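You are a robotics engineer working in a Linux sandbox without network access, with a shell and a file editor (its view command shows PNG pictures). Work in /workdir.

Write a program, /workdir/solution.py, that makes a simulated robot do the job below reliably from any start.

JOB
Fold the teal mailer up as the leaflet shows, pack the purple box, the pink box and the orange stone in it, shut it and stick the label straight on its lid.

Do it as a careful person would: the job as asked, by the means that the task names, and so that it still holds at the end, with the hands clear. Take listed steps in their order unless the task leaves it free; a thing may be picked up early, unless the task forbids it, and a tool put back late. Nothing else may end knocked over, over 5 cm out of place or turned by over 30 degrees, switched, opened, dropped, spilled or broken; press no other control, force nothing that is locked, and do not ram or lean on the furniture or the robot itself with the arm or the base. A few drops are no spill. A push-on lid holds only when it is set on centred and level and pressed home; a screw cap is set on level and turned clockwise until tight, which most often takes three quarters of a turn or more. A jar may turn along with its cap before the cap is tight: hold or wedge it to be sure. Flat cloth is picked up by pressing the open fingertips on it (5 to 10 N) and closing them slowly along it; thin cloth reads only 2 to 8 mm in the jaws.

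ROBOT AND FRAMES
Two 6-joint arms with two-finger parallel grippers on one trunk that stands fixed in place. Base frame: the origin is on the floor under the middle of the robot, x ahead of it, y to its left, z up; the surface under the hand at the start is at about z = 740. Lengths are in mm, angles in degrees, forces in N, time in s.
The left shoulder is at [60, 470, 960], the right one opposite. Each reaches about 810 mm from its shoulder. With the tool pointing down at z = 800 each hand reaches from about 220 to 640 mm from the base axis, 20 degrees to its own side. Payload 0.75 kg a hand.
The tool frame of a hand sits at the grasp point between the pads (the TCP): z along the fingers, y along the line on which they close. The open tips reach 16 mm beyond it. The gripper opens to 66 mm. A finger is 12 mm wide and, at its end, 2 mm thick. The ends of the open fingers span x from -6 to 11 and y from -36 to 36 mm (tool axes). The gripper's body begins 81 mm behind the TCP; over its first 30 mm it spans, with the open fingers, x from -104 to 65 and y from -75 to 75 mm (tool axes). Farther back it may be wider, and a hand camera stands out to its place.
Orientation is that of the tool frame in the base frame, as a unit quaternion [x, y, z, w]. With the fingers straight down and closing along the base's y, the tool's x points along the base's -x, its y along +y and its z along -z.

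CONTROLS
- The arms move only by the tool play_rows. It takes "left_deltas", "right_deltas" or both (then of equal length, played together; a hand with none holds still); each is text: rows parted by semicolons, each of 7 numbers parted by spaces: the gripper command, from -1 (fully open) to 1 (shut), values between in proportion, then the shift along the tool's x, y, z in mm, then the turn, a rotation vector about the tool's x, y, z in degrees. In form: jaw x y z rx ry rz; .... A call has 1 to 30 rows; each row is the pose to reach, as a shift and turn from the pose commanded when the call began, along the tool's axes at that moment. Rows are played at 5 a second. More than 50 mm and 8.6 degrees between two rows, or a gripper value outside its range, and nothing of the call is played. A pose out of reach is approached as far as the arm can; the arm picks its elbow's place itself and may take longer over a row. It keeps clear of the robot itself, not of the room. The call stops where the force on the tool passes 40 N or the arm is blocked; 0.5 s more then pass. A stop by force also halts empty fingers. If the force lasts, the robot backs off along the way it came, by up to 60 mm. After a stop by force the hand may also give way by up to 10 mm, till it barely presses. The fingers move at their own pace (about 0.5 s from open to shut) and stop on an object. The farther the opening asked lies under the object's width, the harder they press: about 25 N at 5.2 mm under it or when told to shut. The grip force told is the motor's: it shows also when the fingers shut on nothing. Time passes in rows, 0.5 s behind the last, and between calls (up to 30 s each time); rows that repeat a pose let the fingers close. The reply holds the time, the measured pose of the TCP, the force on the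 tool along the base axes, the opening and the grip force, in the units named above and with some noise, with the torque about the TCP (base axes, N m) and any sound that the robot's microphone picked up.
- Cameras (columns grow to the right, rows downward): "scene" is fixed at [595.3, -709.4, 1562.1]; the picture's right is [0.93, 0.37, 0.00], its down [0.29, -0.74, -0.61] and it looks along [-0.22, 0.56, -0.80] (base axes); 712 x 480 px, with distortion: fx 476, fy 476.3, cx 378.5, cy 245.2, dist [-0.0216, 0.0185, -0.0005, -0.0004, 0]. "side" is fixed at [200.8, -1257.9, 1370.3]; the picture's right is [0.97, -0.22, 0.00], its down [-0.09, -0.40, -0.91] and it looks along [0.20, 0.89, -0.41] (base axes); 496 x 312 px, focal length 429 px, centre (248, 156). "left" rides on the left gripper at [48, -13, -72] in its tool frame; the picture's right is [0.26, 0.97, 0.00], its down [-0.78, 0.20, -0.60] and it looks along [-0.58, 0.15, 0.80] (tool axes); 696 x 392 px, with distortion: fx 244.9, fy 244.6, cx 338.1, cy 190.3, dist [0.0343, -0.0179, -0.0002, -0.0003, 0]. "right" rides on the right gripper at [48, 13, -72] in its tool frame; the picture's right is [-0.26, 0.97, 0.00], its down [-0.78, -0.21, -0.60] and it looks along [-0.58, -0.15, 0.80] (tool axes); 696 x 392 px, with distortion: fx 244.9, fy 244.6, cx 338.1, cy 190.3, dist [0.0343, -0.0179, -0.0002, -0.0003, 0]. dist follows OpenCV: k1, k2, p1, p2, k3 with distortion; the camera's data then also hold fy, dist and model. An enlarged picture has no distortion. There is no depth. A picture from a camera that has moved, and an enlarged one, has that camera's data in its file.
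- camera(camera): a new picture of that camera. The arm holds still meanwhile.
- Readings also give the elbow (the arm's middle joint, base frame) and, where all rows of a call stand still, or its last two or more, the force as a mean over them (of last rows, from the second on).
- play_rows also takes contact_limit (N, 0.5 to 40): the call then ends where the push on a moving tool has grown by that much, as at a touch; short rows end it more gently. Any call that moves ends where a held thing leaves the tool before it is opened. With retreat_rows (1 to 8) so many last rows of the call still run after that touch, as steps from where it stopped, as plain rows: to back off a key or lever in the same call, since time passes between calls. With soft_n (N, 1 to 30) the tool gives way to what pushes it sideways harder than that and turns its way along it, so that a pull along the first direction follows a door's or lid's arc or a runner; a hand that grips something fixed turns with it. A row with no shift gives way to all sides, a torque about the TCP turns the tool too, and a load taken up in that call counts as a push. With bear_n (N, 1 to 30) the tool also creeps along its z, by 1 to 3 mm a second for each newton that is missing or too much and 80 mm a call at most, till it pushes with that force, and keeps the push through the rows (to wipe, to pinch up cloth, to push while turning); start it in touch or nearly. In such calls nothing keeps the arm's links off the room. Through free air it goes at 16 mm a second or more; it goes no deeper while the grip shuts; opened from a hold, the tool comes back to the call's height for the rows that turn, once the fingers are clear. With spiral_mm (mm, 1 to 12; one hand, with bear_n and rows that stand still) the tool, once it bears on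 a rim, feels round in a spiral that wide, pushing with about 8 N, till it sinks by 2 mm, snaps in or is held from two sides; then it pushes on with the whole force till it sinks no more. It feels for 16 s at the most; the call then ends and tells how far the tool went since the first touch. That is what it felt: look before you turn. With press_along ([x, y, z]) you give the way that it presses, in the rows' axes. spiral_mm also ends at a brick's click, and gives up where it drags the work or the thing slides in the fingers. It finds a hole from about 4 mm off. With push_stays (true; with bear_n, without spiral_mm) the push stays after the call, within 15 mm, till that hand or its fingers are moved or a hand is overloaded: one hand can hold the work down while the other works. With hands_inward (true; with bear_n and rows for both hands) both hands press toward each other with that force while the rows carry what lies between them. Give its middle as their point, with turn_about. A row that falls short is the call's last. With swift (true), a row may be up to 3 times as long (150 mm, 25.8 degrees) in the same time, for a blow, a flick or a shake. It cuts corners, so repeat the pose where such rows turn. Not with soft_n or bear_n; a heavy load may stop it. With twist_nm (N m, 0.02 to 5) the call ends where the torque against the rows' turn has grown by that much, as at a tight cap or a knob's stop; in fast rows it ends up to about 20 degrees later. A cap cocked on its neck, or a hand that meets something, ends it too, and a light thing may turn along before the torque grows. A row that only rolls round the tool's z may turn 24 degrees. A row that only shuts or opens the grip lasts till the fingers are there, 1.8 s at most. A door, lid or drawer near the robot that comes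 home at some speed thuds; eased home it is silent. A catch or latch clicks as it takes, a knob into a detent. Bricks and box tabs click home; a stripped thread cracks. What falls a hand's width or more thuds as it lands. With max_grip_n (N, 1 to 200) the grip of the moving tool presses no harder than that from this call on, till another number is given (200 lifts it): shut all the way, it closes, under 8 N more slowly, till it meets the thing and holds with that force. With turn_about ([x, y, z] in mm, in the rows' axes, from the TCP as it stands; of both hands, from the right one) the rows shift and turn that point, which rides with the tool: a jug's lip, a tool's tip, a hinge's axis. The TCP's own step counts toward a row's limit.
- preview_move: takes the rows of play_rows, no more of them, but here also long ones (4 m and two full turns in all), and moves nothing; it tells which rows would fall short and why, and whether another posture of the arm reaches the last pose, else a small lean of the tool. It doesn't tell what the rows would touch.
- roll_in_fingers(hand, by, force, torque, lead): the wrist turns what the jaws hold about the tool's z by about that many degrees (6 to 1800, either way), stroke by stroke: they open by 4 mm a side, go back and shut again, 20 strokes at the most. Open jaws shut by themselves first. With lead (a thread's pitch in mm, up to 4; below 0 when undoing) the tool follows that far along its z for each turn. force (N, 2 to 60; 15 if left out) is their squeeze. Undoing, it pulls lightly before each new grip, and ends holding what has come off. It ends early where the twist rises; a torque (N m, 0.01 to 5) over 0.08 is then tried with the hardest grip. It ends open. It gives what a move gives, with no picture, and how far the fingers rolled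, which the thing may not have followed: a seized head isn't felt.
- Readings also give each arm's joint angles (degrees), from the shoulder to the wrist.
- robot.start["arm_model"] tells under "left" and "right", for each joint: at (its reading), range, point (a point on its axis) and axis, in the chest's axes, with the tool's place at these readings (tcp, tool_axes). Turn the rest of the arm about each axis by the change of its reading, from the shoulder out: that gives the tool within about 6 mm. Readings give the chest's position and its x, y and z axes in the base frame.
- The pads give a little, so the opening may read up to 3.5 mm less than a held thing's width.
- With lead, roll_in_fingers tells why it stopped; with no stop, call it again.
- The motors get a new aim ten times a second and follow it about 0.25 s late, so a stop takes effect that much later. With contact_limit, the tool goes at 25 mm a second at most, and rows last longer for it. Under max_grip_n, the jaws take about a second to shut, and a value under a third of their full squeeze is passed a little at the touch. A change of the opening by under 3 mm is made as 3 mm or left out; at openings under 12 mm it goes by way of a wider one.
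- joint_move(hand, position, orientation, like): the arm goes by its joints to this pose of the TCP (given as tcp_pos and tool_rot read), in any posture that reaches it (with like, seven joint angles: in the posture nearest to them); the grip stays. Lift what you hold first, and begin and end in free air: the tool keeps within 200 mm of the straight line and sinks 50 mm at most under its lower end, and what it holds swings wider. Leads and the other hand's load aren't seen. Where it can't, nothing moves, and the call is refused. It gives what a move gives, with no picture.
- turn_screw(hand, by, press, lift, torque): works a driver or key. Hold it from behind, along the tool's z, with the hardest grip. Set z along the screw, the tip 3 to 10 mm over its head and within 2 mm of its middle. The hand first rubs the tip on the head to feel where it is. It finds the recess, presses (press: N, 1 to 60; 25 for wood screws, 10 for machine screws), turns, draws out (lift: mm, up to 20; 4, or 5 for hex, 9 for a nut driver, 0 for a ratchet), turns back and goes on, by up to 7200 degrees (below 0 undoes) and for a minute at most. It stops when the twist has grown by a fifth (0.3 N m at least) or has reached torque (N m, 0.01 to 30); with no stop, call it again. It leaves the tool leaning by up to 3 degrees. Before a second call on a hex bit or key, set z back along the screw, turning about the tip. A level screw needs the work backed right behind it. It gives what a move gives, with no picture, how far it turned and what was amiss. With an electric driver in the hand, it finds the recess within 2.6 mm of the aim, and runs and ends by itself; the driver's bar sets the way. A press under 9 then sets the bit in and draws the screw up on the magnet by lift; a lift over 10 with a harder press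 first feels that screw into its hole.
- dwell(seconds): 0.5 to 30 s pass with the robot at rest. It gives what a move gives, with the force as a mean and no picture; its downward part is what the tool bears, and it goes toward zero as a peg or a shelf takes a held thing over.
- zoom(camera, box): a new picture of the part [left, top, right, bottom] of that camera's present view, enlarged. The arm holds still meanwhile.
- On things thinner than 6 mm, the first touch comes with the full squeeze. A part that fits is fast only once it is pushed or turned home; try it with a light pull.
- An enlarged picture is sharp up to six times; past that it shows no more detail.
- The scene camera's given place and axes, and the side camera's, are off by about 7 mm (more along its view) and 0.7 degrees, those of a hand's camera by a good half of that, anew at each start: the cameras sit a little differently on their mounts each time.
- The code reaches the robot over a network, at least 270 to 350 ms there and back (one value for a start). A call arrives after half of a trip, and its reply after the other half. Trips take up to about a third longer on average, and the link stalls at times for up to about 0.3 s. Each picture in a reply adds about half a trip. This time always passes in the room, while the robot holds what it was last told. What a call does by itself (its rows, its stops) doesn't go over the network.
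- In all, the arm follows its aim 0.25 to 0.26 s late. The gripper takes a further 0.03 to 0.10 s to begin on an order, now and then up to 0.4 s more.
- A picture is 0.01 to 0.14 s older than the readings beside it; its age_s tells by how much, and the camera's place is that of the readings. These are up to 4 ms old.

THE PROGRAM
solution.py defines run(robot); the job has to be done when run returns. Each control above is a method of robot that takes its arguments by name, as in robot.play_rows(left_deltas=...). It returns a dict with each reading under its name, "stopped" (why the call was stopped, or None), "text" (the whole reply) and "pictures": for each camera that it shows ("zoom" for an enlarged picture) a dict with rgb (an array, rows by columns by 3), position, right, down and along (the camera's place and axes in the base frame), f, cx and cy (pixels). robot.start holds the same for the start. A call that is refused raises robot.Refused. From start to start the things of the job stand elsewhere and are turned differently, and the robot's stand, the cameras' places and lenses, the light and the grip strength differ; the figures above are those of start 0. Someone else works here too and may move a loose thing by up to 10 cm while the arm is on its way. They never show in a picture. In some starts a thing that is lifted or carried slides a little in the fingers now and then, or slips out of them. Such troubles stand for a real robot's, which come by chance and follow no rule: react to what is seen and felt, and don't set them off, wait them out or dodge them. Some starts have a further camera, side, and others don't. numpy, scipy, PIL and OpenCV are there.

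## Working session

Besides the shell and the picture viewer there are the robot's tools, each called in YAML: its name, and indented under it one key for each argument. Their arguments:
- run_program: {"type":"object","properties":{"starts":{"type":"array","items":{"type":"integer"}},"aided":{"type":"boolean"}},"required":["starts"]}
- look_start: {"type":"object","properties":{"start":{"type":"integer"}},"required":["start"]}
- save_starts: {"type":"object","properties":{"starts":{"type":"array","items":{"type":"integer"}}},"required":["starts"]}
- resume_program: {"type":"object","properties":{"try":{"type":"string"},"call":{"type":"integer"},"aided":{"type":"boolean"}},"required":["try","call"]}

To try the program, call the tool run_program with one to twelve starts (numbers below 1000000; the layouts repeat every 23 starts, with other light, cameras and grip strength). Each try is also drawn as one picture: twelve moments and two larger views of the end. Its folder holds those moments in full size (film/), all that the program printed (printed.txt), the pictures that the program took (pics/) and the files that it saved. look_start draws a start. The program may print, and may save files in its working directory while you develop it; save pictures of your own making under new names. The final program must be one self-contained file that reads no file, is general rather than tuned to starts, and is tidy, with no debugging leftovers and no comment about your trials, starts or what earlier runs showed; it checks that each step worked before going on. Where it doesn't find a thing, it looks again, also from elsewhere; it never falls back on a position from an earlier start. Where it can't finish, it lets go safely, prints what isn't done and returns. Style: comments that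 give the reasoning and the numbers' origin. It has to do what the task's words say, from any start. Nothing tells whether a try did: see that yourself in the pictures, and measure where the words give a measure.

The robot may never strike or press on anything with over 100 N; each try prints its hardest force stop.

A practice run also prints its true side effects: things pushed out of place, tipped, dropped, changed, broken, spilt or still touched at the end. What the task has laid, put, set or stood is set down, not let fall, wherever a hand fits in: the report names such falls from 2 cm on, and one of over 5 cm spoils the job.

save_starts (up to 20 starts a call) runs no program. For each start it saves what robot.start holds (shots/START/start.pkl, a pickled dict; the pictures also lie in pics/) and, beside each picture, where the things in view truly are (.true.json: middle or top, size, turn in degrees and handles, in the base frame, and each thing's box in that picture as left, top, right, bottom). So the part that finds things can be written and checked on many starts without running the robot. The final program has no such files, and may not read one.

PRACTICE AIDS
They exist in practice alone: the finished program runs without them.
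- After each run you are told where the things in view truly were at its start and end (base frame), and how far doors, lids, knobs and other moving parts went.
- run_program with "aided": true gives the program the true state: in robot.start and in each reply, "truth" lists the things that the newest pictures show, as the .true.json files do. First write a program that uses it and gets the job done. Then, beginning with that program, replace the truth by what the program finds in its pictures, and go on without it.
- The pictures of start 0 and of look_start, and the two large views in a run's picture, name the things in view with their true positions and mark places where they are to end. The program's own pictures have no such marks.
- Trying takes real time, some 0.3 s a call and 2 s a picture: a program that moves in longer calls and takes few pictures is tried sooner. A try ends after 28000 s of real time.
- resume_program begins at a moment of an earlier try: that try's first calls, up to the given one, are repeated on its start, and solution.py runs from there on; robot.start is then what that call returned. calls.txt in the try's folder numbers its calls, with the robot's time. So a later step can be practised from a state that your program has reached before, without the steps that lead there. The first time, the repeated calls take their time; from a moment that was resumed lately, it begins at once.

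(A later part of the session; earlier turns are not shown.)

resume_program:
  try: "124_start58"
  call: 101
  aided: true

```text
start 58: the program ran to its end; ended at 408 s after 59 calls; force stops 0; side effects: none; picture: runs/125_start58/film.png
truly, at the start (base frame, mm): teal mailer middle [325.0, -34.0, 741.0], turned -79.0 degrees; purple box middle [369.0, 262.0, 748.0], turned 164.0 degrees; teal mailer inside top [329.0, -33.0, 743.0], turned -79.0 degrees; pink box middle [334.0, -389.0, 748.0], turned -89.0 degrees; orange stone middle [340.0, -503.0, 749.0], turned -156.0 degrees; label middle [474.0, -346.0, 815.0], turned -102.0 degrees; teal mailer front wall middle [245.0, -49.0, 741.0], turned to -0.0 degrees (shut 90.0, open 0.0); teal mailer left front ear middle [225.0, 62.0, 741.0], turned to -0.0 degrees (shut 90.0, open 0.0); teal mailer left outer wall middle [302.0, 87.0, 741.0], turned to -0.0 degrees (shut 90.0, open 0.0); teal mailer back wall middle [405.0, -18.0, 741.0], turned to -0.0 degrees (shut 90.0, open 0.0); teal mailer right front ear middle [267.0, -159.0, 741.0], turned to -0.0 degrees (shut 90.0, open 0.0); teal mailer right outer wall middle [348.0, -154.0, 741.0], turned to -0.0 degrees (shut 90.0, open 0.0); teal mailer left wall top middle [296.0, 119.0, 741.0], turned to 0.0 degrees (shut 90.0, open 0.0); teal mailer left back ear middle [383.0, 92.0, 741.0], turned to 0.0 degrees (shut 90.0, open 0.0); teal mailer right wall top middle [354.0, -186.0, 741.0], turned to 0.0 degrees (shut 90.0, open 0.0); teal mailer left inner wall middle [290.0, 150.0, 741.0], turned to 0.0 degrees (shut 90.0, open 0.0)
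truly, at the end (base frame, mm): teal mailer middle [381.0, 93.0, 742.0], turned -102.0 degrees; purple box middle [610.0, 291.0, 748.0], turned -179.0 degrees; teal mailer inside top [385.0, 92.0, 743.0], turned -102.0 degrees; pink box middle [334.0, -389.0, 748.0], turned -89.0 degrees; orange stone middle [340.0, -503.0, 749.0], turned -156.0 degrees; label middle [474.0, -346.0, 815.0], turned -102.0 degrees; teal mailer right front ear middle [280.0, -1.0, 742.0], turned to 1.3 degrees (shut 90.0, open 0.0); teal mailer right wall top middle [350.0, -58.0, 742.0], turned to 0.6 degrees (shut 90.0, open 0.0); teal mailer right inner wall middle [343.0, -89.0, 742.0], turned to 0.4 degrees (shut 90.0, open 0.0); teal mailer left front ear middle [325.0, 220.0, 742.0], turned to 0.0 degrees (shut 90.0, open 0.0); teal mailer right outer wall middle [356.0, -27.0, 742.0], turned to 0.1 degrees (shut 90.0, open 0.0); teal mailer front wall middle [301.0, 110.0, 742.0], turned to 0.6 degrees (shut 90.0, open 0.0); teal mailer right back ear middle [441.0, -12.0, 764.0], turned to 88.3 degrees (shut 90.0, open 0.0); teal mailer left outer wall middle [406.0, 213.0, 742.0], turned to 0.0 degrees (shut 90.0, open 0.0); teal mailer left wall top middle [412.0, 245.0, 742.0], turned to -0.0 degrees (shut 90.0, open 0.0); teal mailer left inner wall middle [419.0, 276.0, 742.0], turned to -0.0 degrees (shut 90.0, open 0.0)
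truly, parts that move: teal mailer front wall turns from 90 (shut) to 0 (open) degrees: -0 at the start, -0 to 0.7 on the way, 0.6 at the end; teal mailer left front ear turns from 90 (shut) to 0 (open) degrees: -0 at the start, -0 to -0 on the way, 0 at the end; teal mailer left outer wall turns from 90 (shut) to 0 (open) degrees: -0 at the start, -0 to 0.2 on the way, 0 at the end; teal mailer back wall turns from 90 (shut) to 0 (open) degrees: -0 at the start, -0.3 to 3.6 on the way, -0 at the end; teal mailer right front ear turns from 90 (shut) to 0 (open) degrees: -0 at the start, -0 to 1.4 on the way, 1.3 at the end; teal mailer right outer wall turns from 90 (shut) to 0 (open) degrees: -0 at the start, -0 to 2.1 on the way, 0.1 at the end; teal mailer left wall top turns from 90 (shut) to 0 (open) degrees: 0 at the start, 0 to 0 on the way, -0 at the end; teal mailer left back ear turns from 90 (shut) to 0 (open) degrees: 0 at the start, 0 to 167.8 on the way, 86.7 at the end
While folding the front: the front has not stayed up.
```

```bash
cd /workdir && ./L 4 480 | grep -v " rec "
```

```text
/workdir/runs/125_start58
STEP 4 @101 folding the front t=265 cpu=1
    101 carry (332,-36,-80) -> (380,90,-102)
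    104 shift purple box [377. 260.] -> [619. 285.]
    121 hold left [-91.  79.  32.] 1.8
    127 loc (382,92,-101) d3 e(4.6,-0.9,-0.4) 557:0.89 
    127 plan fold the front infl 62l
    135 hoist_under3 r A [92.5 83.3 48.8] B [90.7 83.3 48.8] lag [-0.7 -0.8  1.2] F [ 8. -5.  1.] o 1.8 28.4
         tray[-2. -6. 21.]0.4 beR86
    138 hoist_under4 l A [ -37.5 -120.3    7.8] B [-48.7 -58.3  27.5] lag [-0.6 -0.3  0. ] F [-1. -1.  2.] o 66.0 0.0
         tray[-2. -5. 20.]0.4 beR86
    140 hoist_under5 l A [ -37.6 -105.7    6.3] B [-49.  -43.6  25.6] lag [-0.8 -1.5 -1.7] F [-1. -2.  0.] o 66.0 0.1
         tray[-2. -5. 20.]0.4 beR86
    142 hoist_under6 r A [94.5 82.4 33.4] B [92.7 82.4 33.4] lag [1.4 1.6 0.3] F [-10.   6.  -2.] o 1.8 29.2
         tray[-1. -3.  7.]-0.6 ba4 beR89
    147 press3 r A [36.5 29.6 11.6] B [36.5 29.6 11.6] lag [ 1.5 -1.4 -0.4] F [1. 0. 1.] o 0.0 22.5
    148 press4 r A [37.  30.1  2.8] B [37.  30.1  2.8] lag [-15.5  18.9  35.4] F [-1.  3. 20.] o 0.0 22.9
    149 sweep5 l A [-38.6 -97.9  11. ] B [-51.6 -36.3  30.6] lag [0.6 0.  1.2] F [ 0.  0. -3.] o 66.0 0.0
         tray[-1. -1.  1.]-0.6 beR88
    151 sweep6 l A [-59.   48.5  50.8] B [-46.3 -13.2  31.1] lag [ 0.4 -0.8 -0.4] F [-2. -3.  2.] o 66.0 0.0
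         tray[-1. -1.  1.]-0.6 beL87 beR88
    153 sweep10 l A [-38.9 -68.7 105.9] B [-52.   -7.2 125.8] lag [0.3 1.6 0.5] F [-0.  0. -4.] o 66.0 0.0
         tray[-1. -1.  1.]-0.6 beL87 beR88
    159 loc (386,93,-102) d4 e(4.9,-0.2,0.0) 569:0.92 beL86/87
  TROUBLE 159 the front has not stayed up ['crease']
While folding the front: the front has not stayed up.
```

View /workdir/m.png

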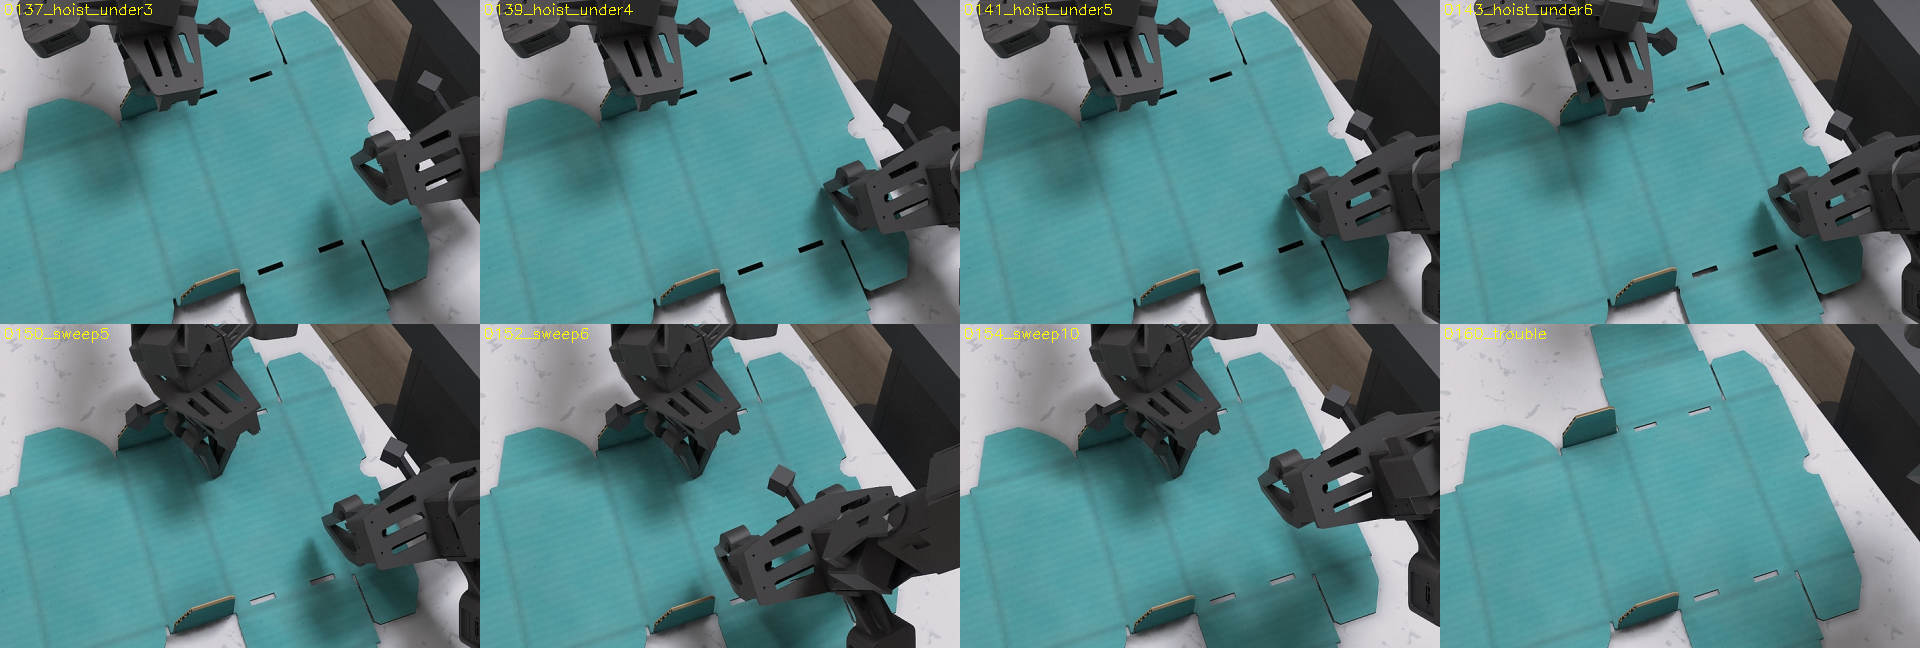

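```bash
cd /workdir; wc -l src/*.py; cat src/h_fold.py
```

```text
   352 src/a_base.py
   378 src/b_see.py
   164 src/b_things.py
    85 src/c_cal.py
   249 src/d_shape.py
   129 src/e_survey.py
   158 src/f_goods.py
   158 src/g_carry.py
   502 src/h_fold.py
   159 src/i_lid.py
   135 src/j_label.py
    87 src/k_job.py
   175 src/z_dev.py
  2731 total


# ---------------------------------------------------------------- folding the tray

# How far each crease is bent so that it springs back to where it is wanted: the ears upright, the sides
# half way up, the wings just past square. The front wall goes no farther, as its ears then meet the sides.
PEAKS = {"front": 142, "front ear": 163, "back ear": 170, "outer": 82, "wing": 172}
PROP = vec(45, 0, -89)      # the middle of the camera's housing where it faces the fingertips, from these
RAKED = 7                   # from this angle on, a fingertip gets under an edge


def peak_of(name):
    return PEAKS.get(name) or PEAKS[name[:-2]]


def rest_after(peak):
    """The angle that a crease springs back to, as measured on the ears and walls."""
    return 0.56 * (peak - 6.5)


def rest_of(name):
    """Where a panel should stand once it is creased. A side's other two creases take 10 degrees of its bend."""
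    return rest_after(peak_of(name) - 10 * ("outer" in name))


def swung(mailer, name):
    """The mailer at some moments while this crease is bent."""
    return [mailer.folded({name: a}) for a in np.linspace(mailer.angles[name], peak_of(name), 8)]


def all_points(stations):
    return np.vstack([np.vstack(hand_points(station)) for station in stations])


class Edge:
    """A free edge of the flat blank: the panel that folds, a point of its crease, the way out, and how far the edge is."""

    def __init__(self, mailer, name, along):
        _, crease, out, _ = PANELS[name]
        self.aside = abs(along) * (name == "front")
        self.length = {"front": 57.4, "outer": 121.9}.get(name.split(" ")[0], 49.5)
        self.width = 182 if name == "front" else 54
        # The angle at which a finger is set under it. A flat edge is lifted for that, so there is height to spare.
        self.start = max(mailer.angles[name], np.degrees((13 if mailer.angles[name] >= RAKED else 17) / self.length))
        self.crease, self.out = mailer.at(*(crease + along * np.abs(cross(out, UP)))), mailer.axes @ out

    def way(self, angle):
        return self.out * cosd(angle) + UP * sind(angle)

    def at(self, radius, angle, off=0.0):
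        """A point off the panel's outer face."""
        return self.crease + UP * CARD / 2 + radius * self.way(angle) + (CARD / 2 + off) * self.way(angle - 90)


def edges(mailer, name):
    """Places to work on a panel's edge: the middle of an ear's straight end, both sides of the front wall's notch."""
    return [Edge(mailer, name, along) for along in ((-65, -42, -20, 20, 42, 65) if name == "front" else (75,) if "ear" in name else (-25, 0, 25))]


def rake_stations(edge, slant, roll, tilt):
    def grip(opening, rise):
        """The outer tip on the table just beyond the edge, and the inner one this far above the card."""
        R = leaning(edge.out, np.degrees(np.arcsin((CARD + rise) / opening)), slant, roll)
        outer = edge.at(edge.length + 4.5, 0) + UP * low_corner(R)
        return outer - R[:, 1] * np.sign(R[:, 1] @ edge.out) * opening / 2, R, jaw_for(opening)

    start, tip_up = grip(66, 0.3), turned(cross(edge.out, UP) * tilt)
    closing = [grip(66 - 3.2 * k, rise) for k, rise in enumerate((-0.5, -0.9, -1.2, -1.5, -1.7, -1.9), 1)]
    tip, R, jaw = closing[3]
    return [raised(start, 45), start] + closing + [(edge.crease + tip_up @ (tip - edge.crease), tip_up @ R, jaw)]


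def sweep_stations(edge, peak, R, opening):
    outward = R[:, 1] * np.sign(R[:, 1] @ edge.out)
    finger = np.degrees(np.arctan2(-R[2, 2], -R[:, 2] @ edge.out))
    lowest = TABLE + 2 + low_corner(R)

    def station(angle):
        """The edge lies on the outer finger's pad, until the panel stands steeper than the finger and its tip takes over."""
        if angle >= finger:
            tip = edge.at(edge.length - 14, angle)
        else:
            tip = edge.at(edge.length, angle)
            tip = tip + R[:, 2] * min((tip[2] - lowest) / -R[2, 2], np.interp(angle - edge.start, [15, 45], [11, 14]))
        return tip - outward * opening / 2, R, jaw_for(opening)

    arc = [station(a) for a in np.linspace(edge.start, peak, int(abs(peak - edge.start) * edge.length / 500) + 2)]
    # The finger comes down 10 mm beyond where the edge would be if it lay flat.
    outside = (arc[0][0] + edge.out * (10 + opening / 2 * (outward @ -edge.out) + (edge.at(edge.length, 0) - arc[0][0]) @ edge.out),) + arc[0][1:]
    return [raised(outside, 50), outside] + arc


def sweep_ways(mailer, name):
    for edge, lean, slant, roll in itertools.product(edges(mailer, name), (30, 20), (0, -15, 15, -30, 30), (0, 180)):
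        # A flat edge is only just caught by a steep finger, and tends to slide off it.
        yield ((30 - lean) * (0.5 if mailer.angles[name] >= RAKED else 2) + abs(slant) / 5 + edge.aside / 6,
               sweep_stations(edge, peak_of(name), leaning(edge.out, lean, slant, roll), 50 if lean == 30 else 66))


def front_ways(mailer, angle=82):
    """Ways to hold the front wall, nearly upright: left to itself it sinks back a little each time that it is held."""
    for cost, stations in pinch_ways(mailer, "front"):
        yield cost, stations + [carried(stations[1], "front", mailer, mailer.folded({"front": angle}))]


def hoisted(mailer, station, spot):
    """The station of a hand that holds the blank, once it has tipped it about the flap's end till the spot is 28 mm up."""
    hinge = mailer.at(0, 264, 0)
    Q = turned(mailer.axes[:, 0] * np.degrees(28 / (mailer.local(spot)[1] - 264)))
    return hinge + Q @ (station[0] - hinge), Q @ station[1], SHUT


def touching(mailer, name, spot, R):
    """The station at which the shut fingers, with their tips over this spot, just touch the panel's outer face."""
    Q, t = mailer.frames()[name]
    local = np.vstack([FINGER.points, FINGER.points * (1, -1, 1)]) @ R.T @ Q + (*spot, 0)
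    depth = local[inside(PANELS[name][3], local[:, :2]), 2].max()
    return t + Q @ vec(*spot, -CARD / 2 - depth), R, SHUT


def ear_ways(mailer, name):
    """Ways to push an ear of the upright front wall round with the shut fingers."""
    s = TAGS[name[-1]]
    shapes = [mailer.folded({name: a}) for a in np.linspace(mailer.angles[name] - 25, peak_of(name), 14)]
    for lean, slant, roll in itertools.product((0, 12, 24), (0, -10), range(0, 360, 45)):
        arc = [touching(shape, name, (s * 130, -80), leaning(s * mailer.axes[:, 0], lean, s * slant, roll)) for shape in shapes]
        yield lean / 3 + abs(slant) / 3, [raised(arc[0], 50)] + arc


def rising(mailer, tag):
    """The mailer at some moments while the back wall is swung up by this ear."""
    name, start = "back ear " + tag, mailer.angles["back"]
    return [mailer.folded({"back": start + f * (89 - start), name: mailer.angles[name] * (1 - f) + 88 * f}) for f in np.linspace(0, 1, 11)]


def bend_ways(mailer, tag):
    """Ways to pinch a back ear near its end and swing the back wall up by it. The hand turns with the ear until that
    is over the crease. Then it need only press down, and the ear turns between the pads, 6 mm from their ends."""
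    name, start, shapes = "back ear " + tag, mailer.angles["back"], rising(mailer, tag)
    lids = [card_points(shape, ["back", *branch("lid")]) for shape in (shapes[0], shapes[-1])]

    def station(shape, lean, roll):
        normal = shape.frames()[name][0][:, 2]
        R = tool_axes(np.cross(normal, np.cross(normal, turned(mailer.axes[:, 0] * lean) @ UP)), normal) @ about_z(roll)
        return shape.on(name, TAGS[tag] * 131, 71) + 6 * R[:, 2], R, SHUT

    for first, last, roll in itertools.product(range(-30, 21, 10), (20, 25, 30, 40), (0, 180)):
        if 35 <= start + last - first <= 70 and last >= first:
            arc = [station(shape, min(first + shape.angles["back"] - start, last), roll) for shape in shapes]
            grip = backed(arc[0], 0, jaw_for(36))
            # At the end the hand leans just clear of the upright lid, and may brush the front ear.
            if min(hand_distance(grip, lids[0]), hand_distance(arc[-1], lids[1])) >= 8:
                yield abs(start + last - first - 55) / 2 + (last - 20) / 2, [backed(grip, 55), grip] + arc[1:]


def brace_ways(mailer, tag, more):
    """Ways to bring the half raised back wall upright such that the hand's camera ends up just outside
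    the front wall's brim. That one hand then holds both walls.

    The wall first goes as far as its ears let it. There the hand leans on by 5 degrees, which lowers the camera
    past the brim, and then it eases the wall back by as much."""
    name = "back ear " + tag
    braced = mailer.folded({"back": 87.5, "front": 86 + more, name: 88})
    stopped = braced.folded({"back": 92.5})
    brim = braced.on("front", braced.local(braced.on(name, TAGS[tag] * 106, 80))[0], -110, -CARD / 2)
    for lean in (45, 48, 43):
        R = tool_axes(mailer.axes[:, 1] * sind(lean) - UP * cosd(lean), -mailer.axes[:, 0])
        last = (brim - R @ PROP, R, SHUT)
        leant = carried(last, name, braced, stopped)
        steep = (leant[0], turned(mailer.axes[:, 0] * -5) @ leant[1], SHUT)
        arc = [carried(steep, name, stopped, shape) for shape in rising(mailer, tag)]
        grip = backed(arc[0], 0, jaw_for(36))
        yield abs(lean - 45), [backed(grip, 55), grip] + arc[1:] + [steep, leant, last]


def roll_stations(mailer, tag, slant, lean, roll):
    """The inner fingertip pushes the side up, over and down inside; the outer one comes down behind the wall.

    The hand keeps 8 mm in front of the middle, where the slanted fingers fit in between the walls."""
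    s = TAGS[tag]
    out = s * mailer.axes[:, 0]

    def inner_tip(total, lean, depth=0):
        """The inner pad's end and the tool's axes, with the side's end folded over by total."""
        R = leaning(out, lean, s * slant)
        top = min(0.72 * total, 88)
        normal = out * cosd(total) + UP * sind(total)
        x, z = HALF_X - 7 * sind(top) - 43 * sind(total), 59.5 + 7 * cosd(top) + 43 * cosd(total)
        reach = (4.85 + 0.35 * depth) * abs(R[:, 0] @ normal) + (2.2 + 0.39 * depth) * max(0, R[:, 1] @ normal)
        return mailer.at(s * x, -8, z) + normal * (CARD / 2 + reach), R

    def station(pad, R, opening):
        return pad + R[:, 1] * opening / 2, R @ about_z(roll), jaw_for(opening)

    def to_side(pad, R, spare):
        return station(pad, R, min(66, (95 + spare - s * mailer.local(pad)[0]) / (R[:, 1] @ out)))

    # At first the side's edge rides on the finger's back, 14 mm from its end.
    pad, R = inner_tip(0, lean, 14)
    pad = pad - out * 14 * sind(lean)
    stations = [station(pad + 122 * (out * cosd(a) + UP * (sind(a) - 1)), R, 20) for a in np.linspace(mailer.angles["outer " + tag] - 6, 90, 6)]
    stations += [station(*inner_tip(total, lean), opening) for total, opening in ((20, 45), (40, 66), (60, 66), (80, 66), (94, 66))]
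    for total, spare in ((115, 8), (130, 1), (140, 0), (152, 0), (162, 0)):
        stations.append(to_side(*inner_tip(total, np.interp(total, [130, 162], [lean, 4])), spare))
    # Rocking the shut jaws lifts the tabs over the floor and brings them over their slots.
    stations += [(mailer.at(s * 90, -8, z), leaning(out, lean, s * slant, roll), SHUT) for lean, z in ((4, 20), (8, 20), (-4, 20), (-4, 10))]
    return [raised(stations[0], 50)] + stations


def roll_ways(mailer, tag):
    for slant, lean, roll in itertools.product((16, 10, 24), (12, 4, 20), (0, 180)):
        yield abs(slant - 16) / 4 + abs(lean - 12) / 4, roll_stations(mailer, tag, slant, lean, roll)


def rolled(mailer, tag):
    return mailer.folded({"front": 89, "back": 89, **{name: 90 for name in side_panels(tag)}})


def seat_ways(mailer, tag, along):
    s = TAGS[tag]
    for turn, slant, roll in itertools.product((90, 60, 120), (8, 16), (0, 180)):
        station = (mailer.at(s * 87.5, along, 62), leaning(s * mailer.axes[:, 0], 0, s * slant, s * turn + roll), SHUT)
        yield abs(turn - 90) / 10 + slant / 8, [raised(station, 40), station]


class Folder(Mover):
    prop_offset = 0.0        # how much farther in the front wall is to be propped than the hand's measures suggest

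    # ------------------------------------------------------------ creasing

    def rake_ways(self, mailer, name):
        edge, = edges(mailer, name)
        if self.on_table(edge.at(edge.length, 0)) > 14:
            for slant, roll, tilt in itertools.product((0, -10, 10, -20, 20, -30, 30), (0, 180), (38, 31)):
                yield abs(slant) * 0.8 + (38 - tilt), rake_stations(edge, slant, roll, tilt)

    def rake(self, side, name, stations):
        """Pinch a flat ear between a fingertip at its edge and one pressing beyond its crease, and tip it up.

        Only an ear is short enough for that: on a wall the inner tip would wedge itself in the crease."""
        arm, (edge,) = self.arms[side], edges(self.mailer, name)
        _, start, *closing, end = stations
        swing = turn_of(end[1] @ closing[3][1].T)
        self.approach(side, stations)
        self.go(side, [raised(start, 7), start, arm.pushing(start, -3 * UP)], step=5, free=False)
        # The hand levels out as the jaws close, until the inner tip drags the edge against the outer one.
        # Friction alone then lifts the edge: under 10 N it slips on the pad, over that it rides off the tip.
        for station in closing:
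            self.go(side, [arm.pushing(station, -19 * UP - 2.5 * edge.out)] * 2, free=False, max_grip_n=10)
            if arm.opening > 33 * (1 - station[2]) + 0.8 and self.reply[side + "_gripper_force"] > 7:
                break
        hinge = edge.crease + edge.out * (4.5 + min(edge.length - arm.opening, 0)) + UP * CARD
        turns = [turned(unit(swing) * a) for a in np.r_[0, 0, 2, np.linspace(7, np.linalg.norm(swing), 6)]]
        path = [(hinge + Q @ (station[0] - hinge), Q @ station[1], jaw_for(arm.opening - 9)) for Q in turns]
        self.go(side, [arm.pushing(s, -19 * UP) for s in path], turn=8, free=False)
        # The inner tip stays down until the outer one has swung clear of the edge.
        leave = [arm.pushing(s[:2] + (OPEN,), -2 * UP) for s in path[:4:-1]]
        self.go(side, leave + [raised(backed(path[5], 0, OPEN), h) for h in (6, 50)], turn=8, free=False, max_grip_n=200)
        self.mailer = self.mailer.folded({name: rest_after(np.linalg.norm(swing) - 4.5)})
        self.locate(name)
        if self.mailer.angles[name] < RAKED:
            raise Trouble(f"the edge of the {name} has not come up")

    def press_ways(self, side, mailer):
        home = unit((self.arms[side].points[1] - mailer.at(0, 0, 0)) * (1, 1, 0))
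        leans = [(home, 10)] + [(about_z(heading) @ home, lean) for heading in (0, -35, 35) for lean in (25, 40)]
        # The blank twists the more easily the farther out it is pressed, so its front corners are a last resort.
        spots = [(x, y, abs(x) / 5) for x in (-65, -35, 0, 35, 65) for y in (-20, 31)]
        spots += [(x, y, -y) for x in (-82, 82) for y in (-42, -75) if mailer.angles["front"] < RAKED]
        for (x, y, cost), (out, lean), roll in itertools.product(spots, leans, (0, 90, -90)):
            station = (mailer.at(x, y, CARD + 1), leaning(out, lean, 0, roll), SHUT)
            yield cost + abs(lean - 25) / 5, [raised(station, 70), station]

    def hoist_under(self, side, stations, holder):
        """Get a finger under an edge that lies flat, while the holder lifts the blank."""
        held = self.arms[holder].tip() + (SHUT,)
        self.go(holder, [hoisted(self.mailer, held, stations[1][0])], step=12, free=False)
        self.go(side, stations[1:2], step=15)
        self.go(side, stations[2:3], step=6, free=False)
        self.go(holder, [held], step=8, free=False)
        if self.arms[holder].tip()[0][2] > held[0][2] + 8:
            raise Trouble("the blank has slid in the fingers")

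    def sweep(self, side, name, stations):
        """Push a panel over with the finger that is under its edge. A crease takes about 1 N for each 60 mm of its length."""
        edge = edges(self.mailer, name)[0]
        angles = np.linspace(edge.start, peak_of(name), len(stations) - 2)
        arc = [self.arms[side].pushing(s, -edge.out * edge.width / 60) for s in stations[2:]]
        self.go(side, arc[:1], step=4, free=False)
        self.go(side, arc[1:], step=12, free=False)
        rest = rest_of(name)
        back = [s for s, a in zip(arc, angles) if a > rest - 600 / edge.length][::-1]
        clear = (back[-1][0] + 22 * edge.way(rest),) + back[-1][1:]
        self.go(side, back[1:] + [clear, raised(clear, 40)], step=15)

    def push_round(self, side, name, stations, start):
        """Push a panel round along an arc that begins at this angle, and go back with it to where it comes to rest."""
        arc = stations[1:]
        self.go(side, arc[:1], step=15)
        self.go(side, arc[1:], step=10, free=False)
        back = [s for s, a in zip(arc, np.linspace(start, peak_of(name), len(arc))) if a > rest_of(name) - 28][::-1]
        self.go(side, back + [backed(back[-1], 50)], step=15)

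    def plan_crease(self, mailer, name, side):
        """This hand bends a crease. The other pinches an upright panel, presses on the floor, or does both in turn."""
        def hoisting(holds):
            return [(cost, hold + [hoisted(mailer, hold[-1], edges(mailer, name)[0].crease)] * ("front ear" not in name)) for cost, hold in holds]

        ways, holder, shapes = list((ear_ways if "front ear" in name else sweep_ways)(mailer, name)), other_side(side), swung(mailer, name)
        if name != "front" and mailer.angles["front"] > 55:
            cost, _, work, pinch = self.pair(side, ways, branch(name), hoisting(front_ways(mailer)), ["front"], shapes)
            return cost, side, work, pinch and pinch[:3], None
        cost, _, work, press = self.pair(side, ways, branch(name), self.press_ways(holder, mailer), [], shapes)
        if work is None or mailer.angles[name] >= RAKED:
            return cost, side, work, None, press
        more, pinch = cheapest(self.best(holder, hoisting(holds), self.around(holder, [*touched, *GOODS], [mailer], work[:3]))
                               for touched, holds in handles(mailer))[:2]
        return cost + more, side, work, pinch and pinch[:2], press

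    def crease(self, name):
        """Bend a crease so far that the panel stays up."""
        if self.mailer.angles[name] > rest_of(name) - 10:
            return
        side, work, pinch, press = self.staged(lambda mailer: cheapest(self.plan_crease(mailer, name, side) for side in SIDES),
                                               f"fold the {name}", 65 if name == "front" else 50)
        holder = other_side(side)
        self.clear(all_points(work))
        self.approach(side, work)
        if pinch:
            self.take_hold(holder, *pinch[:2])
            self.go(holder, pinch[2:], free=False)
        if pinch and "front ear" not in name:
            self.hoist_under(side, work, holder)
        if pinch and press:
            self.let_go(holder)
        if press:
            # The table's friction has to take up the push, which grows with the length of the crease.
            edge = edges(self.mailer, name)[0]
            self.press(holder, press, edge.out * edge.width / 80 - UP * (13 + edge.width / 36))
        else:
            self.bear_down(holder, 10)
        if not pinch:
            self.go(side, work[1:2], step=15, settle=True)
        if "front ear" in name:
            self.push_round(side, name, work, self.mailer.angles[name] - 25)
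        else:
            self.sweep(side, name, work)
        self.mailer = self.mailer.folded({name: rest_of(name)})
        (self.lift_off if press else self.let_go)(holder)
        self.locate(name)
        if self.mailer.angles[name] < rest_of(name) - 10:
            raise Trouble(f"the {name} has not stayed up")

    def make_handle(self):
        """Fold up a back ear, by which the blank can then be lifted and pulled along."""
        plans = []
        for name in ("back ear L", "back ear R"):
            if self.mailer.angles[name] >= RAKED:
                return self.crease(name)
            cost, side, stations = self.either(self.rake_ways(self.mailer, name), GOODS)
            plans.append((cost + min(self.plan_crease(self.mailer.folded({name: 15}), name, s)[0] for s in SIDES), side, name, stations))
        cost, side, name, stations = cheapest(plans)
        if np.isinf(cost):
            raise Trouble("the hands cannot get at either back ear")
        self.clear(all_points(stations))
        self.rake(side, name, stations)
        self.crease(name)

    # ------------------------------------------------------------ raising the back wall, rolling the sides

    def plan_bend(self, mailer, side):
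        """This hand bends the back wall. The other holds the front wall, so that the blank stays where it is."""
        tag = TAG_OF[side]
        return self.pair(side, bend_ways(mailer, tag), ["front ear " + tag, *branch("back")], front_ways(mailer, 78), ["front"], rising(mailer, tag)[::-3])

    def plan_roll(self, mailer, side, others):
        tag = TAG_OF[side]
        return self.best(side, roll_ways(mailer, tag), self.around(side, [*side_panels(tag), "front", *GOODS], [mailer], others))

    def plan_wall(self, mailer, side, ways, others):
        return self.best(side, ways, self.around(side, side_panels(TAG_OF[side]), [mailer], others))

    def plan_tray(self, mailer, holder):
        """This hand's bracing of both walls, with the cost of rolling both sides after that."""
        tag = TAG_OF[holder]
        total, _, work, pinch = self.pair(holder, brace_ways(mailer, tag, self.prop_offset), ["front", "front ear " + tag, *branch("back")],
                                          front_ways(mailer, 92), ["front"], rising(mailer, tag)[::3])
        mailer, held = mailer.folded({"back": 88, "front": 86}), (work or [])[-1:]
        for side in (other_side(holder), holder):
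            if total < np.inf:
                total += self.plan_roll(mailer, side, held)[0]
                mailer = rolled(mailer, TAG_OF[side])
                cost, stations = self.plan_wall(mailer, side, wall_ways(mailer, TAG_OF[side]), held)
                total, held = total + cost + self.plan_wall(mailer, side, seat_ways(mailer, TAG_OF[side], -20), held)[0], (stations or [])[-1:]
        return total, holder, work, pinch

    def take_both(self, side, work, pinch):
        """The other hand takes the front wall and bears down on it, then this one takes the back ear."""
        helper = other_side(side)
        self.approach(side, work)
        self.take_hold(helper, *pinch[:2])
        self.go(helper, pinch[2:], free=False)
        self.bear_down(helper, 15)
        self.take_hold(side, *work[:2])

    def bend_back(self):
        """Crease the back wall, after which it stays half way up."""
        if self.mailer.angles["back"] > 30:
            return
        side, work, pinch = self.staged(lambda mailer: cheapest(self.plan_bend(mailer, side) for side in SIDES), "bend the back wall", 60)
        self.take_both(side, work, pinch)
        angles = np.linspace(self.mailer.angles["back"], 89, len(work) - 1)[1:]
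        pulls, presses = np.interp(angles, [0, 20, 45, 80], [1, 2, 3, 1]), np.interp(angles, [20, 50], [1, 13])
        arc = [self.arms[side].pushing(s, -pull * self.mailer.axes[:, 1] - down * UP) for s, pull, down in zip(work[2:], pulls, presses)]
        self.go(side, arc + arc[-1:] * 2, step=5, turn=5, free=False)
        self.let_go(side, opening=16)
        self.let_go(other_side(side))
        self.mailer = self.mailer.folded({"back": rest_after(90)})
        self.locate("back")
        if self.mailer.angles["back"] <= 30:
            raise Trouble("the back wall has not stayed up")

    def brace(self, side, work, pinch):
        """Hold both walls upright with one hand. The back wall has to be just short of that, or the sides catch on the lid's wings."""
        arm = self.arms[side]
        self.take_both(side, work, pinch)
        # Pressing down keeps the floor on the table, and helps once the hand is in front of the crease.
        *arc, last = work[2:]
        self.go(side, [arm.pushing(s, -min(2 + 1.2 * k, 13) * UP) for k, s in enumerate(arc)], turn=4, free=False)
        self.go(side, [arm.pushing(last, -10 * UP)] * 2, turn=2, free=False)
        self.let_go(other_side(side))
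        self.mailer = self.mailer.folded({"back": 89, "front": 84})
        for _ in range(4):
            self.locate("back", "front", sides=[other_side(side)])
            back, front = self.mailer.angles["back"], self.mailer.angles["front"]
            if back + front < 168:
                break
            if 85 < back < 90 and front > 83:
                return
            goal = self.mailer.folded({"back": 87, "front": back + front - 87})
            self.go(side, [carried(arm.aim(), "back", self.mailer, goal)] * 2, turn=2, free=False)
            self.mailer = goal
        raise Trouble("the walls do not stay upright")

    def roll(self, side):
        """Roll a side over the ears and press its tabs home, while the other hand holds the tray."""
        arm, tag, holder = self.arms[side], TAG_OF[side], [self.station(other_side(side))]
        stations = self.plan_roll(self.mailer, side, holder)[1]
        if stations is None:
            raise Trouble(f"the {side} hand has no room to roll the side")
        self.clicks = 0
        self.travel(side, stations[0])
        self.go(side, stations[1:2], step=15)
        self.go(side, stations[2:-4], step=7, free=False)
        for station in stations[-4:-1]:
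            self.go(side, [arm.pushing(station, -6 * UP)] * 4, turn=3, free=False, max_grip_n=200)
        if not 6 < arm.opening < 11:
            raise Trouble(f"the {side} side has not closed over the ears")
        # Eased, the jaws slide down the wall and drag the tabs into their slots.
        self.go(side, [arm.pushing(stations[-1], -14 * UP)] * 4, step=3, free=False, max_grip_n=8)
        self.let_go(side)
        self.mailer = rolled(self.mailer, tag)
        for along, force in ((-20, 20), (10, 25), (-20, 30)):
            stations = self.plan_wall(self.mailer, side, seat_ways(self.mailer, tag, along), holder)[1]
            if stations:
                above, station = stations
                self.travel(side, above)
                self.go(side, [raised(station, 8)], settle=True)
                self.go(side, [station] + [arm.pushing(station, -f * UP) for f in (force / 2, force, force)], step=5, free=False)
                self.go(side, [station, above], step=10, free=False)
            if self.clicks >= 2:
                return
        raise Trouble(f"the tabs of the {side} side have not clicked home")

    def hold_wall(self, side):
        stations = self.plan_wall(self.mailer, side, wall_ways(self.mailer, TAG_OF[side]), [self.station(other_side(side))])[1]
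        if stations is None:
            raise Trouble(f"the {side} hand has no room to hold the tray")
        self.take_hold(side, *stations, 12)
        self.bear_down(side, 10)

    def locked_sides(self):
        return [side for side in SIDES if TAG_OF[side] in self.mailer.locked()]

    def build_tray(self):
        """The back wall has to be held until one side is locked over its ear."""
        if not self.locked_sides():
            self.bend_back()
            holder, work, pinch = self.staged(lambda mailer: cheapest(self.plan_tray(mailer, side) for side in SIDES), "raise the walls", 75)
            self.brace(holder, work, pinch)
            self.roll(other_side(holder))
            self.hold_wall(other_side(holder))
            self.let_go(holder)
        elif len(self.locked_sides()) == 1:
            self.hold_wall(*self.locked_sides())
        else:
            return
        holder, = self.locked_sides()
        self.locate(sides=[other_side(holder)])
        self.roll(other_side(holder))
        self.let_go(holder)
        self.locate()
```

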